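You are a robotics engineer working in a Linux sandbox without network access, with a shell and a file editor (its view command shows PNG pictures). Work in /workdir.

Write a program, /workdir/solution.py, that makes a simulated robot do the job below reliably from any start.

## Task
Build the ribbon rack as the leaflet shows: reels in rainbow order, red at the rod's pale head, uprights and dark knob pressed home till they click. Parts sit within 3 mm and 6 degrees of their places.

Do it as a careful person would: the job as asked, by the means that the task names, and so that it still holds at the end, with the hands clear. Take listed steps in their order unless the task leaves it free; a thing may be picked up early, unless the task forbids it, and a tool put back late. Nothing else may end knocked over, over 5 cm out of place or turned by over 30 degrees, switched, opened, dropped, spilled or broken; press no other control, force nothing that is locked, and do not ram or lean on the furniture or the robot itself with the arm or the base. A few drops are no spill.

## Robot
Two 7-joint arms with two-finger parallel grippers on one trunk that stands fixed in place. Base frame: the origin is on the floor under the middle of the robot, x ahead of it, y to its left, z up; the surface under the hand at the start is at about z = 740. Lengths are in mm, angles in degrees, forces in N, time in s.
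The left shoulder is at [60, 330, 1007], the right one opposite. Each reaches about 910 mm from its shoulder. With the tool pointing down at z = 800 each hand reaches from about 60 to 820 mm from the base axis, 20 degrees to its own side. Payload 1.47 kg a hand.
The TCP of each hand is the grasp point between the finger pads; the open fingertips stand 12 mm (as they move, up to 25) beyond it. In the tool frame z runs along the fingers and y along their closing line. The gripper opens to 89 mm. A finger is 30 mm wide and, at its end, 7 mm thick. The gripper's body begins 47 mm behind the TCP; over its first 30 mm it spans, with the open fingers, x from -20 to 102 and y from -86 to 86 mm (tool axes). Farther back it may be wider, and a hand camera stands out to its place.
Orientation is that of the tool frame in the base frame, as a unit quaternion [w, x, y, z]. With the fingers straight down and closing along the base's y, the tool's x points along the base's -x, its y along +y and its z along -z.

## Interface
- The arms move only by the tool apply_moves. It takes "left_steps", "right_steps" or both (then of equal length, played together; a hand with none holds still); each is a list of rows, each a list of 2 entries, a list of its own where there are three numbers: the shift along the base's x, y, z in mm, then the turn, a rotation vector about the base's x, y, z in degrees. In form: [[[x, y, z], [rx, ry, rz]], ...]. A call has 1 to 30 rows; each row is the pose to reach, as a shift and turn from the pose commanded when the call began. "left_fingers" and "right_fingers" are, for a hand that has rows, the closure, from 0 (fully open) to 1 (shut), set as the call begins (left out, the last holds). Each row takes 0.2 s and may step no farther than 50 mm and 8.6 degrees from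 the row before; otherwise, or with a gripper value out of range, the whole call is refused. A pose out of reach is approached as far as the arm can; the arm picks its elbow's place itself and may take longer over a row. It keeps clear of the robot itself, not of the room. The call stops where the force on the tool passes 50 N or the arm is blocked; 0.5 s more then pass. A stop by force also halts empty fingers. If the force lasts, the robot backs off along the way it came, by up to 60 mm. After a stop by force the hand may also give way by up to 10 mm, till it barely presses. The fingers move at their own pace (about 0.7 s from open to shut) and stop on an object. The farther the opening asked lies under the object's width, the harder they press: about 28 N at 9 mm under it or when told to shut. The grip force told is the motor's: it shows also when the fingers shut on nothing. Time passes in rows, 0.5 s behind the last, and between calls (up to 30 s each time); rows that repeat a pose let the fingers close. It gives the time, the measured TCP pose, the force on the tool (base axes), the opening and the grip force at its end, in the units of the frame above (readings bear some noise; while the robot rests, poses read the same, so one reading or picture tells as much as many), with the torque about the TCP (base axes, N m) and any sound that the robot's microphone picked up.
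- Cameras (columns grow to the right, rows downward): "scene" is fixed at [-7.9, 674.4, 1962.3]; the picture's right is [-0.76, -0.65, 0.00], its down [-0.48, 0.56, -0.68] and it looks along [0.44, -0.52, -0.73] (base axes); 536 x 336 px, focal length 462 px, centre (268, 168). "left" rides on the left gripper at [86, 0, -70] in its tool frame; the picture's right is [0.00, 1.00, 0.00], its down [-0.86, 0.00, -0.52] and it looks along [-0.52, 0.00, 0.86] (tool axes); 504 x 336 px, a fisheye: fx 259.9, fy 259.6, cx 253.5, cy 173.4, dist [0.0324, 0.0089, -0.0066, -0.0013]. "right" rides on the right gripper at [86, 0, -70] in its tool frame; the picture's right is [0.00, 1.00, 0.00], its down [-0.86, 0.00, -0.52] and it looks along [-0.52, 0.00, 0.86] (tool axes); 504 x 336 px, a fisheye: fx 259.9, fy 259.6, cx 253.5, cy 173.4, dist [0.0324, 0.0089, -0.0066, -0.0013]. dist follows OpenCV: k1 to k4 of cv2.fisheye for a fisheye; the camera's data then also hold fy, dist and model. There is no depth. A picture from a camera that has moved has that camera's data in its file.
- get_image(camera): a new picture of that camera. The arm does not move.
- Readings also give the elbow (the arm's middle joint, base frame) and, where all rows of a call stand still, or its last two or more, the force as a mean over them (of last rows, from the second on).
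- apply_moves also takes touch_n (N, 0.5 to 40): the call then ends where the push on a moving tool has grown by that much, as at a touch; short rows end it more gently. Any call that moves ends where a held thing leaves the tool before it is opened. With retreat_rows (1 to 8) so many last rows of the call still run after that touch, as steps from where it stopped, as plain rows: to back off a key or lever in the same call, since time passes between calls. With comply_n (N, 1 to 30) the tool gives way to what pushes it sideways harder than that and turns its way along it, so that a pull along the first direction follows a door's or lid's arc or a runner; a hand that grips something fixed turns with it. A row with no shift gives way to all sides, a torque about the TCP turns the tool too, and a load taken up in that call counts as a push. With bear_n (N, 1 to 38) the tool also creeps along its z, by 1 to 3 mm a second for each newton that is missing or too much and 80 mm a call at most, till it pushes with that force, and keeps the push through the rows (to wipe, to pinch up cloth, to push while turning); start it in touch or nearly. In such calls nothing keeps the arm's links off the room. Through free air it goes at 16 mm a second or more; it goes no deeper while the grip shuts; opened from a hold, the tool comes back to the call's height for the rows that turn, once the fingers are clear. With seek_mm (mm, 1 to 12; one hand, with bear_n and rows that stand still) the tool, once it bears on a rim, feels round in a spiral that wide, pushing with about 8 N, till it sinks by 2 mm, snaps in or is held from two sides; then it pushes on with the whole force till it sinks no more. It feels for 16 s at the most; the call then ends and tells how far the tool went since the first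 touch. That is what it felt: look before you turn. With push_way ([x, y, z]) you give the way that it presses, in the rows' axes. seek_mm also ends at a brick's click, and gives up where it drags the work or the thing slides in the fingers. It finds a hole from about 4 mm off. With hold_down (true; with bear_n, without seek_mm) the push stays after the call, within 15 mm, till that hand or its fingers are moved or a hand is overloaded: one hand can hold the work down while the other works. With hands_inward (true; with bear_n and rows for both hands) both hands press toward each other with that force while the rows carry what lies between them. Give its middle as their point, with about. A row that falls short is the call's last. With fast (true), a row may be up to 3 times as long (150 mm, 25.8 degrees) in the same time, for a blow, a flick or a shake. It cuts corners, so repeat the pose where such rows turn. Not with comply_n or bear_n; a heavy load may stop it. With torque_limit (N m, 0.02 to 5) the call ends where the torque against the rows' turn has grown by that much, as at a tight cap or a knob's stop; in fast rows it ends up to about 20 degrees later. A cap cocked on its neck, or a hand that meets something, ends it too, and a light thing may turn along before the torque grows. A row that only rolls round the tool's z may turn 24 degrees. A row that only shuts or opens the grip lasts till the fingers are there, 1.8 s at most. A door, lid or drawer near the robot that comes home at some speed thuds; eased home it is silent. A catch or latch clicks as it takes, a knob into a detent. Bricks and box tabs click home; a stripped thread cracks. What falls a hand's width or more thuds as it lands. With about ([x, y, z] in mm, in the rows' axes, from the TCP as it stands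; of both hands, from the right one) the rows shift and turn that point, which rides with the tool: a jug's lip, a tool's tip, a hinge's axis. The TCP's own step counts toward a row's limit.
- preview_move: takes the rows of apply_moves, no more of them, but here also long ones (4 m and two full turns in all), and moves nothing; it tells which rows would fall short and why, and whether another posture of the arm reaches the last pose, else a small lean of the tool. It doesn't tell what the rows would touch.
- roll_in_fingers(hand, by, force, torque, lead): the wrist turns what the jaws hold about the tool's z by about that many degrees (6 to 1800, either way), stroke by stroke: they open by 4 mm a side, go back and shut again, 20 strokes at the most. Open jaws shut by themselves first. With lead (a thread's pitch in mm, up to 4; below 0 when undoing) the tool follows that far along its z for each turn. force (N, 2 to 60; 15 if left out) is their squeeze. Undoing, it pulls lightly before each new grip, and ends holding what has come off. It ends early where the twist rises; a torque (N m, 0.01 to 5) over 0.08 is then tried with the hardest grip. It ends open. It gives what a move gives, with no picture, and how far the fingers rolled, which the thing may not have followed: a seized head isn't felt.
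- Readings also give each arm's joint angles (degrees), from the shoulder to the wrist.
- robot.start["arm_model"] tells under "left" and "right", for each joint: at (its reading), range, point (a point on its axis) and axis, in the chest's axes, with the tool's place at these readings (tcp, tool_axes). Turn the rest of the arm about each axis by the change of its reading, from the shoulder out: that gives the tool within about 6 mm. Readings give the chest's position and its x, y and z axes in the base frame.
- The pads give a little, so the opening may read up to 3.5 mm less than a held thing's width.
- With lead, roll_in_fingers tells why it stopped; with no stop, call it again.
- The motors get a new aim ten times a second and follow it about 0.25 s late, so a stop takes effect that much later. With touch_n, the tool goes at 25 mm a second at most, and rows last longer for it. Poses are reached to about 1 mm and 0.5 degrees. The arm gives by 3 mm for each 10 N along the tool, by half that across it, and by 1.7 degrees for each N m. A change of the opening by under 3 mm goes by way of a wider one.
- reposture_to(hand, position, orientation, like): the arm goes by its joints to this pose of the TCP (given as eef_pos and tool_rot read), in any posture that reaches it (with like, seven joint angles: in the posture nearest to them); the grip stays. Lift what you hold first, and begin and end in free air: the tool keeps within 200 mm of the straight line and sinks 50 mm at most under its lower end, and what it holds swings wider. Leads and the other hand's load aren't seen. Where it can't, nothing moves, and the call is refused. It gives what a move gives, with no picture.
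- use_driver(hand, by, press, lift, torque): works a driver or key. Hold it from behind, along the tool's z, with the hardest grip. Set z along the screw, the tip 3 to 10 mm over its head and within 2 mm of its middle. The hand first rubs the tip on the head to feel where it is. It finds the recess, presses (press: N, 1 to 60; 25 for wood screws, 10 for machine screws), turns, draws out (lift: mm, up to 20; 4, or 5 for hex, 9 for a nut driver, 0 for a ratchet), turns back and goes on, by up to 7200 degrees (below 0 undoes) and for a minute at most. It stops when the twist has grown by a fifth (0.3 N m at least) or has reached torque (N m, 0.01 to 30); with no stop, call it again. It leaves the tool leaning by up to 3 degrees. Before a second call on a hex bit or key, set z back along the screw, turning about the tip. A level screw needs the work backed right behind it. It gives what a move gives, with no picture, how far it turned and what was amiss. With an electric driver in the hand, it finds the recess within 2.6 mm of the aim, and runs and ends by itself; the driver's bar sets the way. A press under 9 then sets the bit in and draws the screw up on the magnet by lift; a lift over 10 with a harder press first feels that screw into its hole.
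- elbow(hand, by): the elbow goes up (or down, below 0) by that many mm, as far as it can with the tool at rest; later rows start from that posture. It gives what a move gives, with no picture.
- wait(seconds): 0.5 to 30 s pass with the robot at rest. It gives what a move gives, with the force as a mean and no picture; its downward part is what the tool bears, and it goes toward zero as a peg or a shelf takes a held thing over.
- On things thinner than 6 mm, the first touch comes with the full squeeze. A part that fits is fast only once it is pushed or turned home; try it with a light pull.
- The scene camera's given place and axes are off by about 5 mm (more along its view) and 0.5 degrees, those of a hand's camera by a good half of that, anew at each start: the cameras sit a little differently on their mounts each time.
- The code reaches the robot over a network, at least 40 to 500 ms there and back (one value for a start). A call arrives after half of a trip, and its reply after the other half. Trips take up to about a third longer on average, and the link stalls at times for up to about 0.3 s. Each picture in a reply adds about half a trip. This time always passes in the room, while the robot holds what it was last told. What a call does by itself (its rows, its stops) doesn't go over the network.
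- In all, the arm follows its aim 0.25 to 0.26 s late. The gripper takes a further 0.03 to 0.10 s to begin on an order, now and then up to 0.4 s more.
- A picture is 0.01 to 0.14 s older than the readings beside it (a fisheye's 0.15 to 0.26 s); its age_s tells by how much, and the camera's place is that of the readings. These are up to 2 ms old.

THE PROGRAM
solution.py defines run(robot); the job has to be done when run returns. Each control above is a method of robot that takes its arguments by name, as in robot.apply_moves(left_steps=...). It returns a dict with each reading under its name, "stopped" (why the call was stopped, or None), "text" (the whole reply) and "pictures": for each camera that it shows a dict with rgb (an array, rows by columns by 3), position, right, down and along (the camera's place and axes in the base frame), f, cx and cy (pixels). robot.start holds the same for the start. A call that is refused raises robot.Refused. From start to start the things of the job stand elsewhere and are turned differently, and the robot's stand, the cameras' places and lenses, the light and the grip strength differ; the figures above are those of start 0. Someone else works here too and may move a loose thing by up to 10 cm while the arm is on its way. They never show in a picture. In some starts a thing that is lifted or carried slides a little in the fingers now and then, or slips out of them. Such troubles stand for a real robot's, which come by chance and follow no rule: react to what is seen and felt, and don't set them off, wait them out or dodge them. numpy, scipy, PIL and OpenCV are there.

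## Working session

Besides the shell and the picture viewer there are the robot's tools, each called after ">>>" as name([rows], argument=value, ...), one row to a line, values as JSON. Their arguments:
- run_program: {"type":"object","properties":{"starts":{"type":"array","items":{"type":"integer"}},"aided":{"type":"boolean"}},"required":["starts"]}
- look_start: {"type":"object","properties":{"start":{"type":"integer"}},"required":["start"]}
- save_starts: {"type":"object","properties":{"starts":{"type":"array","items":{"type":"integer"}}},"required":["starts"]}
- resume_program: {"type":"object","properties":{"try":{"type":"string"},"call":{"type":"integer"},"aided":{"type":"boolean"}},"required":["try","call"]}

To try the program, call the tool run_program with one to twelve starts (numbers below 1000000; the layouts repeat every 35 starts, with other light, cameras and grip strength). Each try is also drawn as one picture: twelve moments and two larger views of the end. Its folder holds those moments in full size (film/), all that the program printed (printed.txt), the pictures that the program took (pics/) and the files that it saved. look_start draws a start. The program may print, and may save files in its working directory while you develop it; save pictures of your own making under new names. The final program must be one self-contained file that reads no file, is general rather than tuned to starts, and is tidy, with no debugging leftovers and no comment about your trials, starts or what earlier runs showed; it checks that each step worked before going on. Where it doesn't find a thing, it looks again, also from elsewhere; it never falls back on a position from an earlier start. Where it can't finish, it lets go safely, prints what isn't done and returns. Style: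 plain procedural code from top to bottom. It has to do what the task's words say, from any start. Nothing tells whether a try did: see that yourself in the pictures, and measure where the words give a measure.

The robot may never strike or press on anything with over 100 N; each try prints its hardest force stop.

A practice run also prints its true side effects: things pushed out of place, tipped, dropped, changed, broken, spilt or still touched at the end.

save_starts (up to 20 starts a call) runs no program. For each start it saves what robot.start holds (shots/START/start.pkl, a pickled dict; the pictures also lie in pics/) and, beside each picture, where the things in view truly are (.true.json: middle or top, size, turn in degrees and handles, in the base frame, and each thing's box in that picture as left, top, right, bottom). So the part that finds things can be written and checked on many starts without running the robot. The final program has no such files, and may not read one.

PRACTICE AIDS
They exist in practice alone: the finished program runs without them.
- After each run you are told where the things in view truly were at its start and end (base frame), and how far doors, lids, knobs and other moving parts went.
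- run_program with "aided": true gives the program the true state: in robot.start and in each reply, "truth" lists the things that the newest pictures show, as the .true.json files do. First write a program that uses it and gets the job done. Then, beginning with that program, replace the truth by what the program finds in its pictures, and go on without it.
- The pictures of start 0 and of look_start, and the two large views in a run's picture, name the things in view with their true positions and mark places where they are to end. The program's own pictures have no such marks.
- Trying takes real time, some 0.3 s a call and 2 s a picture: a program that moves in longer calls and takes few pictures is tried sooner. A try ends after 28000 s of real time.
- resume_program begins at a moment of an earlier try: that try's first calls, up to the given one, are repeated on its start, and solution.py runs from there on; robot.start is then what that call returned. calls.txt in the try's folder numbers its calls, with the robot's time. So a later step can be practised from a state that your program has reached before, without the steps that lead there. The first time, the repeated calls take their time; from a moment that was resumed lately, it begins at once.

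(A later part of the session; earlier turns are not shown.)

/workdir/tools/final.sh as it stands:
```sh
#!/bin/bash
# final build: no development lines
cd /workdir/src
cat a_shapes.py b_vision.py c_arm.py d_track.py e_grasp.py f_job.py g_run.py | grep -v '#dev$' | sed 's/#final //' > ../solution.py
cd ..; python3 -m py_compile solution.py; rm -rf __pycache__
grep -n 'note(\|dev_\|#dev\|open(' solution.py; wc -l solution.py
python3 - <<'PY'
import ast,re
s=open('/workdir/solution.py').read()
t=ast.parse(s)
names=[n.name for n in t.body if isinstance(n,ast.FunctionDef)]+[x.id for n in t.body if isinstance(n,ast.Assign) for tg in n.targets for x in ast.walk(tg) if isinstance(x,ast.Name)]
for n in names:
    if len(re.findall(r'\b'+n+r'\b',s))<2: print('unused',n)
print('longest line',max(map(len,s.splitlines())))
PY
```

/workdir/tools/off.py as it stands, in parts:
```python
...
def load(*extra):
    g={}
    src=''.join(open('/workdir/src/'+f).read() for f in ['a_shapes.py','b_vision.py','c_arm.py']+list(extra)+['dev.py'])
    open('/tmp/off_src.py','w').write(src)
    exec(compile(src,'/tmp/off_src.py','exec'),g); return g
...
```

```bash
cd /workdir && sed -n 1588,2015p solution.py
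```

```text
# ---------------------------------------------------------------- the steps of the leaflet

HEAD_X = SLOT_X + 6                 # where the rod's head meets its upright
MOUTH_X = HEAD_X + ROD_LENGTH       # where the head is as the tip comes to the first hole
KNOB_X = HEAD_X - ROD_LENGTH + 1
LAST_FREE_X = 14.0                  # a reel set down farther on would bring the hand's camera on the near upright


def reel_place(name):
    return REEL_PITCH * (2.5 - RAINBOW.index(name))


def watch(hand, x, up, swings):
    """Points a hand's camera at the rack, if it can so many degrees off the rod's line; a hand with no room is parked."""
    side = 1 if hand == "left" else -1
    if gap_of(hand) < 80:
        set_fingers(hand, OPEN)
    ROBOT[hand]["ahead"] = []
    for far, angles in ((215, swings), (295, swings), (250, (40, 20, 60, 0, 80, 100))):
        azimuths = [heading(-side * along_rack()) + side * angle for angle in angles]
        if aim_camera(hand, spot(x, up)[:3, 3], far, azimuths, (55, 45), 18):
            return
    park(hand)


def look_at_rack():
    """Both cameras measure the base, and then a part in the fingers, if there is one; gives the pictures."""
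    views = look(*HANDS)
    busy = [hand for hand in HANDS if ROBOT[hand]["load"]]
    for hand in busy:
        check_hold(hand)
    if not measure_rack(views):
        raise Trouble("the base is not where it was")
    for hand in busy:
        measure_load(hand, views)
    return views


def hover(hand, x, up, *viewpoint):
    """Brings the load above the rack and measures both, with the other hand watching; follows a rack that has been moved."""
    for _ in range(3):
        goal = spot(x, up)
        bring(hand, goal)
        watch(other_hand(hand), *viewpoint)
        views = look_at_rack()
        if length(spot(x, up)[:3, 3] - goal[:3, 3]) < 15:
            break
    return views


def line_up(hand, goal, way):
    """Brings the load to the goal till it is on the line through it."""
    move_to(hand, tool_for(hand, goal), touch_n=6)
    settle(hand, tool_for(hand, goal), 0.55, way)
    check_hold(hand)


def check_room(hand, goal, without=()):
    """After a slide in the fingers, the hand may no longer fit where the load has to go."""
    if np.min(hand_room([tool_for(hand, goal)], gap_of(hand), [ROBOT[hand]["load"], *without])) < 0.3:
        raise Trouble("the %s lies badly in the fingers" % ROBOT[hand]["load"])


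def site_cost(T):
    """How hard the hardest step would be for the arms with the base at this pose."""
    parts = [name for name, item in WORLD.items() if item["kind"] in ("base", "upright", "reel", "rod", "knob")]
    jobs = (("left", "upright", [-SLOT_X]), ("right", "reel", [LAST_FREE_X]),
            ("left", "rod", [MOUTH_X + 15, MOUTH_X - 115]), ("right", "knob", [KNOB_X - 25]))
    return max(goal_costs(hand, grips_of(kind), [T @ pose((x, 0, AXIS_HEIGHT)) for x in xs], parts)[1].min()
               for hand, kind, xs in jobs)


def set_base():
    """Leaves the base where it stands level and both arms can work on it; else moves it to such a place."""
    base = WORLD["base"]
    if base["T"][1, 0] < 0 and not any(ROBOT[hand]["load"] for hand in HANDS):
        base["T"] = base["T"] @ turn(Z, 180)
    stands = angle_between(base["T"][:3, 2], Z) < 1 and abs(base["T"][2, 3] - WORLD["board"]["T"][2, 3]) < 3
    if stands and site_cost(base["T"]) < 35:
        return
    sites = [(cost + length(T[:3, 3] - base["T"][:3, 3]) / 60 + angle_between(T[:3, 0], Y) / 10, T)
             for cost, T in free_places("base", [turn(Z, angle) for angle in (0, -15, 15)], (640, 50))]
    sites = [(cost + site_cost(T), T) for cost, T in sorted(sites, key=lambda site: site[0])[:5]]
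    cost, goal = min(sites, key=lambda site: site[0], default=(1000, None))
    if cost >= 1000:
        raise Trouble("there is no free place for the base")
    hand = take("base", [goal], {"left": 0, "right": 0})
    put_down(hand, goal)
    base["T"] = goal
    watch(other_hand(hand), 0, 0, (35, 20, 50))
    look_at_rack()
    park(hand)


def fit_upright(name, x):
    """Presses an upright into its slot till it clicks; if need be, the shut fingertips press it home."""
    if WORLD[name].get("on") != "base":
        hand = take(name, [spot(x, 65), spot(x)], {"left": 0, "right": 25})
        hover(hand, x, 65, x, 20, (35, 20, 50))
        check_room(hand, spot(x))
        move_to(hand, tool_for(hand, spot(x, 36)))
        clicks = ROBOT["clicks"]
        line_up(hand, spot(x, 19), Z)
        press(hand, -Z, 16, seek_mm=3)
        if ROBOT["clicks"] == clicks and on_rack(name)[2] > 9:
            raise Trouble("the %s did not find its slot" % name)
        release(hand, "base", 18)
        WORLD[name]["T"] = spot(x, 1)
        move(hand, Z * 55)
        if ROBOT["clicks"] == clicks:
            set_fingers(hand, 0)
            move(hand, rest=15, bear_n=25, push_way=[0, 0, -1])
            move(hand, Z * 30)
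        if ROBOT["clicks"] == clicks:
            WORLD[name].pop("on")
            raise Trouble("the %s did not click into its slot" % name)
        move(hand, Z * 15)
    measure(look_at_rack(), name, (3, 3, 3, 2, 2, 2))
    check_place(name, x)


def check_place(name, x):
    """Raises Trouble unless the part, as last measured, is at its place on the rack."""
    askew = angle_between(WORLD[name]["T"][:3, 0], along_rack())
    if length(on_rack(name) - (x, 0, 0.5)) > 3 or min(askew, 180 - askew) > 6:
        raise Trouble("the %s is not at its place" % name)


def measure_reels(views):
    """Measures how far along the trough the reels stand that have been set into it."""
    names = [name for name in RAINBOW[::-1] if WORLD[name].get("on") == "base"]
    for shifts in (range(-8, 9, 2), (0, -2, 2)):
        for name in names:
            starts = [spot(on_rack(name)[0] + shift) for shift in shifts]
            T, score = best_fit(views, name, starts, (1.5, 0.2, 0.3, 0.001, 0.1, 0.1), (2.5, 1.5), 1.0)
            if score > 0.5:
                WORLD[name]["T"] = T


def set_reel(name):
    """Stands a reel in the trough; the first two are pushed to their places by the next."""
    number = RAINBOW.index(name)
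    if number and WORLD[RAINBOW[number - 1]].get("on") != "base":
        set_reel(RAINBOW[number - 1])
    final = min(LAST_FREE_X, reel_place("red") + 0.5 - 25 * number)
    above = final - 10 * (number < 3)
    hand = take(name, [spot(above, 75), spot(final)], {"right": 0})
    measure_reels(hover(hand, above, 75, -20, 45, (35, 20, 50))[:1])
    before = on_rack(RAINBOW[number - 1])[0] if number else final + 28.5
    x = max(before - 28.5, (before - 12.5 - (SLOT_X - 6)) / 2)
    check_room(hand, spot(max(x, final)), RAINBOW)
    for aside in (0, -2.5, 2.5):
        line_up(hand, spot(x + aside, 62), Z)
        press(hand, -Z, 8, 62)
        if on_rack(name)[2] > 3.5:
            measure_load(hand, look(*HANDS))
        if on_rack(name)[2] < 3.5:
            break
        move(hand, Z * 5)
    else:
        raise Trouble("the %s reel did not go down into the trough" % name)
    if 0 < number < 5:
        move(hand, Z * 3)
        if final - x > 4:
            move_to(hand, tool_for(hand, spot(final - 3, 2.5)), touch_n=8)
        settle(hand, tool_for(hand, spot(final, 2)), 0.8, Z)
        press(hand, -Z, 5)
    x = on_rack(name)[0]
    for other in RAINBOW[number::-1]:
        x = max(x + 25 * (other != name), on_rack(other)[0])
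        WORLD[other]["T"] = spot(x)
    release(hand, "base", 13)
    move(hand, Z * 85)
    if not measure(look("left"), name, (3, 1, 1, 0.001, 1, 1), (-3, 3), 0.45):
        WORLD[name].pop("on")
        raise Trouble("the %s reel does not stand in the trough" % name)


def thread_rod(hand):
    """Pushes the rod in lightly; the hand circles a little, so that the tip finds each hole. Tells whether it went in."""
    look_at_rack()
    line_up(hand, spot(min(MOUTH_X, on_rack("rod")[0]) + 4, 1), along_rack())
    across = WORLD["base"]["T"][:3, 1:3]
    aim = tool_for(hand, spot(MOUTH_X, 1.2))[:3, 3]
    for _ in range(6):
        far = on_rack("rod")[0] - (MOUTH_X - 112)
        if far < 5:
            break
        angles = np.radians(60) * np.arange(int(np.clip(far / 2.5, 6, 28)))
        circling = np.r_[1.5 * np.c_[np.cos(angles), np.sin(angles)], np.zeros((2, 2))]
        play(hand, [(across @ way, np.zeros(3)) for way in circling + (aim - place_of(hand)) @ across],
             bear_n=4, push_way=(-along_rack()).tolist())
        ROBOT[hand]["aim"] = tool_of(hand)
        check_hold(hand)
        aim = aim + 0.3 * across @ (reading(hand, "wrist_force") @ across)
    measure_rack(look(*HANDS))      # the rod may have pushed the rack along
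    return on_rack("rod")[0] < MOUTH_X - 92


def start_rod():
    """Threads the rod as far as the fingers can hold it."""
    if not ROBOT["left"]["load"] and in_line(WORLD["rod"]["T"], -ROD_LENGTH):
        WORLD["rod"]["on"] = "base"
        return
    hand = take("rod", [spot(MOUTH_X + 15), spot(MOUTH_X - 112)], {"left": 0})
    hover(hand, MOUTH_X + 15, 45, 115, 5, (60, 45, 75))
    check_room(hand, spot(MOUTH_X - 115))
    move_to(hand, tool_for(hand, spot(MOUTH_X + 12, 1)))
    try:
        threaded = any(thread_rod(hand) for _ in range(3))
    except Trouble:
        check_hold(hand)
        threaded = False
    if not threaded:
        move(hand, along_rack() * (MOUTH_X + 15 - on_rack("rod")[0]), stride=10, touch_n=8)
        look_at_rack()
        if on_rack("rod")[0] > MOUTH_X + 5:
            raise Trouble("the rod does not go through the holes")
    release(hand, "base", 40)
    move(hand, Z * 55)


def measure_rod(views):
    return measure(views, "rod", (3, 1, 1, 0.001, 0.5, 0.5), (4, -4, 9, 15), 0.45)


def push_rod_home():
    """Pushes the rod on by its head till that meets the upright."""
    set_fingers("left", 0)
    hand, tips = reach_over("head", [spot(on_rack("rod")[0] + 28), spot(HEAD_X + 16)], ["left"], ["rod"])
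    watch("right", 115, 5, (60, 45, 75))
    if not measure_rod(look_at_rack()):
        raise Trouble("the rod cannot be made out in the rack")
    move_to(hand, spot(on_rack("rod")[0] + 28, 30) @ tips)
    move_to(hand, spot(on_rack("rod")[0] + 28) @ tips, touch_n=6)
    for touch in (6, 8, 10):
        move_to(hand, spot(HEAD_X + 16) @ tips, touch_n=touch)
        if length(place_of(hand) - (spot(HEAD_X + 16) @ tips)[:3, 3]) < 3:
            break
    head = tool_of(hand) @ inverse(tips) @ pose(-16 * X)
    WORLD["rod"]["T"] = spot(np.clip((inverse(spot(0)) @ head)[0, 3], HEAD_X, on_rack("rod")[0]), 0.5)
    move(hand, along_rack() * 20 + Z * 20)
    views = look_at_rack()
    move(hand, Z * 50)
    ROBOT[hand]["ahead"] = []
    measure_rod(views)
    if (inverse(spot(0)) @ head)[0, 3] > HEAD_X + 5 or on_rack("rod")[0] > HEAD_X + 8:
        raise Trouble("the rod did not go all the way through")
    WORLD["rod"]["T"] = spot(HEAD_X + 1, 0.5)


def fit_knob():
    """Presses the knob on the rod's tip till it clicks, while the left fingertips back the rod's head."""
    hand = take("knob", [spot(KNOB_X - 25), spot(KNOB_X)], {"right": 0})
    hover(hand, KNOB_X - 30, 45, -100, 25, (70, 55, 85))
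    check_room(hand, spot(KNOB_X))
    set_fingers("left", 0)
    _, tips = reach_over("head", [spot(HEAD_X + 16 + 20), spot(HEAD_X + 16)], ["left"], ["rod"])
    move_to("left", spot(HEAD_X + 16 + 10) @ tips)
    move_to("left", spot(HEAD_X + 16) @ tips, touch_n=3)
    clicks = ROBOT["clicks"]
    try:
        move_to(hand, tool_for(hand, spot(KNOB_X - 22, 0.5)))
        line_up(hand, spot(KNOB_X - 14, 0.5), along_rack())
        press(hand, along_rack(), 14, seek_mm=3)
        if ROBOT["clicks"] == clicks:
            press(hand, along_rack(), 22, 10)
        if ROBOT["clicks"] > clicks:
            release(hand, "base", 20)
            WORLD["knob"]["T"] = spot(KNOB_X + 1, 0.5)
    finally:
        move(hand, -along_rack() * 28, stride=14)
        move("left", along_rack() * 20 + Z * 20)
        ROBOT["left"]["ahead"] = []
    if ROBOT["clicks"] == clicks:
        raise Trouble("the knob did not click on the rod")
    move(hand, Z * 60)
    move("left", Z * 60)


def look_from_ends():
    """Both cameras look at the rack, each from its own end; gives the pictures."""
    for hand in sorted(HANDS, key=lambda hand: length(place_of(hand) - spot(0)[:3, 3])):
        watch(hand, 70 if hand == "left" else -70, 15, (65, 50, 80))
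    return look_at_rack()


def reel_by_rim(view, name):
    """Where along the rod a picture puts a reel, and the weight of that: the reel's colour ends at its far rim."""
    x, eye = on_rack(name)[0], carry(inverse(spot(0)), camera(view)[:3, 3])
    side, steps = 1 if x > eye[0] else -1, np.arange(-4, 24.1, 0.25)
    angles = np.arctan2(eye[2], eye[1]) + np.radians(np.linspace(-45, 45, 19))[:, None]
    points = carry(spot(x), np.stack(np.broadcast_arrays(side * steps, 28 * np.cos(angles), 28 * np.sin(angles)), -1))
    pixels = project(view, points)
    clear = in_sight(view, points.reshape(-1, 3), neighbours(WORLD[name], RAINBOW)).reshape(len(angles), -1)
    pixels = pixels[(clear & in_picture(view, pixels)).all(1)]
    if len(pixels) < 4 or sample(tint(view, name), pixels[:, steps < 4]).mean() < 0.5:
        return x, 0.0
    colours = sample(view["contrast"], pixels)[..., 1:].mean(0)
    beyond = np.median(colours[steps > 20], 0) if 0 <= RAINBOW.index(name) - side < 6 else (1, 1)   # the next reel, or wood
    own = colours @ (beyond[1], -beyond[0])
    rim = steps[(own / np.median(own[steps < 4]) > 0.35) & (steps < 21)].max()
    off = length(eye[1:]) - 28
    return x + side * (rim - 12.6), (off / (off ** 2 + (x + 12.5 * side - eye[0]) ** 2)) ** 2


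def measure_row(views):
    """Measures how far along the rod the reels stand, and gives that."""
    for name in RAINBOW * 3:
        places, weights = zip(*(reel_by_rim(view, name) for view in views))
        if not any(weights):
            measure_reels(views)
            raise Trouble("the %s reel cannot be made out on the rod" % name)
        WORLD[name]["T"] = spot(np.average(places, weights=weights))
    return np.array([on_rack(name)[0] for name in RAINBOW])


def best_slide(places):
    """Between which two reels to grip, and how far to slide them, to bring the row closest to its places."""
    wanted, options = np.array([reel_place(name) for name in RAINBOW]), []
    for joint in range(7):
        for shift in np.arange(-8, 8.1, 0.5):
            new = places.copy()
            new[max(joint - 1, 0):joint + 1] += shift
            for i in range(joint - 2, -1, -1):
                new[i] = max(new[i], new[i + 1] + 25) if shift > 0 else new[i]
            for i in range(joint + 1, 6):
                new[i] = min(new[i], new[i - 1] - 25) if shift < 0 else new[i]
            options.append((((new - wanted) ** 4).sum(), joint, shift))
    _, joint, shift = min(options)
    return places[joint] + 12.5 if joint < 6 else places[5] - 12.5, shift


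def spread_reels():
    """Slides reels that the rod has dragged along back to their places."""
    for tolerance in np.linspace(1.5, 2.2, 8):
        places = measure_row(look_from_ends())
        if np.abs(places - [reel_place(name) for name in RAINBOW]).max() < tolerance:
            return
        x, shift = best_slide(places)
        hand, grip = reach_over("row", [spot(x)], HANDS, list(RAINBOW))
        set_fingers(hand, 70)
        move_to(hand, spot(x) @ grip @ pose(-Z * 28))
        move_to(hand, spot(x) @ grip, touch_n=6)
        settle(hand, spot(x) @ grip, 0.8, along_rack())
        set_fingers(hand, 50)
        goal = place_of(hand) + along_rack() * shift
        for _ in range(4):
            rest = (goal - place_of(hand)) @ along_rack()
            if rest * np.sign(shift) > 0.35:
                move(hand, along_rack() * 0.8 * rest)
        set_fingers(hand, 70)
        move(hand, tool_of(hand)[:3, 2] * -70)
    raise Trouble("the reels do not stay at their places")


def check_rack():
    """Checks the uprights and the knob on the finished rack."""
    views = look_from_ends()
    for name, x in (("upright 1", -SLOT_X), ("upright 2", SLOT_X), ("knob", KNOB_X + 1)):
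        if not measure(views, name, (2, 1, 1, 1, 1, 1), least=0.35):
            raise Trouble("the %s cannot be made out on the rack" % name)
        check_place(name, x)


# ---------------------------------------------------------------- the job

def recover(part, again):
    """Gets the hands clear after a trouble and finds the things again; a load that failed twice is put back."""
    for hand in HANDS:
        load = ROBOT[hand]["load"]
        if load and not holding(hand):
            WORLD[load].update(lost=True, last=WORLD[load]["T"], T=pose())
            ROBOT[hand]["load"] = None
        elif not load and 5 < gap_of(hand) < OPEN - 12 and reading(hand, "grip_force") > 5:
            set_fingers(hand, gap_of(hand) + 12)
        rise(hand, 150)
        if ROBOT[hand]["load"] and again:
            put_down(hand, *ROBOT[hand]["origin"])
        if not ROBOT[hand]["load"]:
            ROBOT[hand]["ahead"] = []
            set_fingers(hand, OPEN)
    take_stock(part)


def persist(part, step, *arguments):
    """Does a step, in up to nine tries."""
    had_load = False
    for attempt in range(9):
        try:
            if attempt:
                loaded = any(ROBOT[hand]["load"] for hand in HANDS)
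                again, had_load = loaded and had_load, loaded and not had_load
                recover(part, again)
            return step(*arguments)
        except (Trouble, ROBOT["link"].Refused) as trouble:
            last = trouble
            print("Trouble with the %s: %s" % (part, trouble))
    raise Trouble(str(last))


def clear_hands():
    """Sets down what is still held and takes both hands away."""
    for hand in HANDS:
        try:
            if ROBOT[hand]["load"] and holding(hand):
                rise(hand, 150)
                put_down(hand, *ROBOT[hand]["origin"])
            ROBOT[hand]["load"] = None
            park(hand)
        except (Trouble, ROBOT["link"].Refused) as trouble:
            print("The %s hand is not clear: %s" % (hand, trouble))


def run(robot):
    connect(robot)
    steps = [("base", set_base), ("upright 2", fit_upright, "upright 2", SLOT_X), ("upright 1", fit_upright, "upright 1", -SLOT_X)]
    steps += [(name, set_reel, name) for name in RAINBOW]
    steps += [("rod", start_rod), ("rod", push_rod_home), ("knob", fit_knob), ("base", spread_reels), ("base", check_rack)]
    try:
        survey()
        while steps:
            persist(*steps[0])
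            steps.pop(0)
        print("The ribbon rack is built.")
    except (Trouble, robot.Refused) as trouble:
        print("Not done: %s; %s." % (", ".join("%s (%s)" % (step[1].__name__, step[0]) for step in steps), trouble))
    clear_hands()
```

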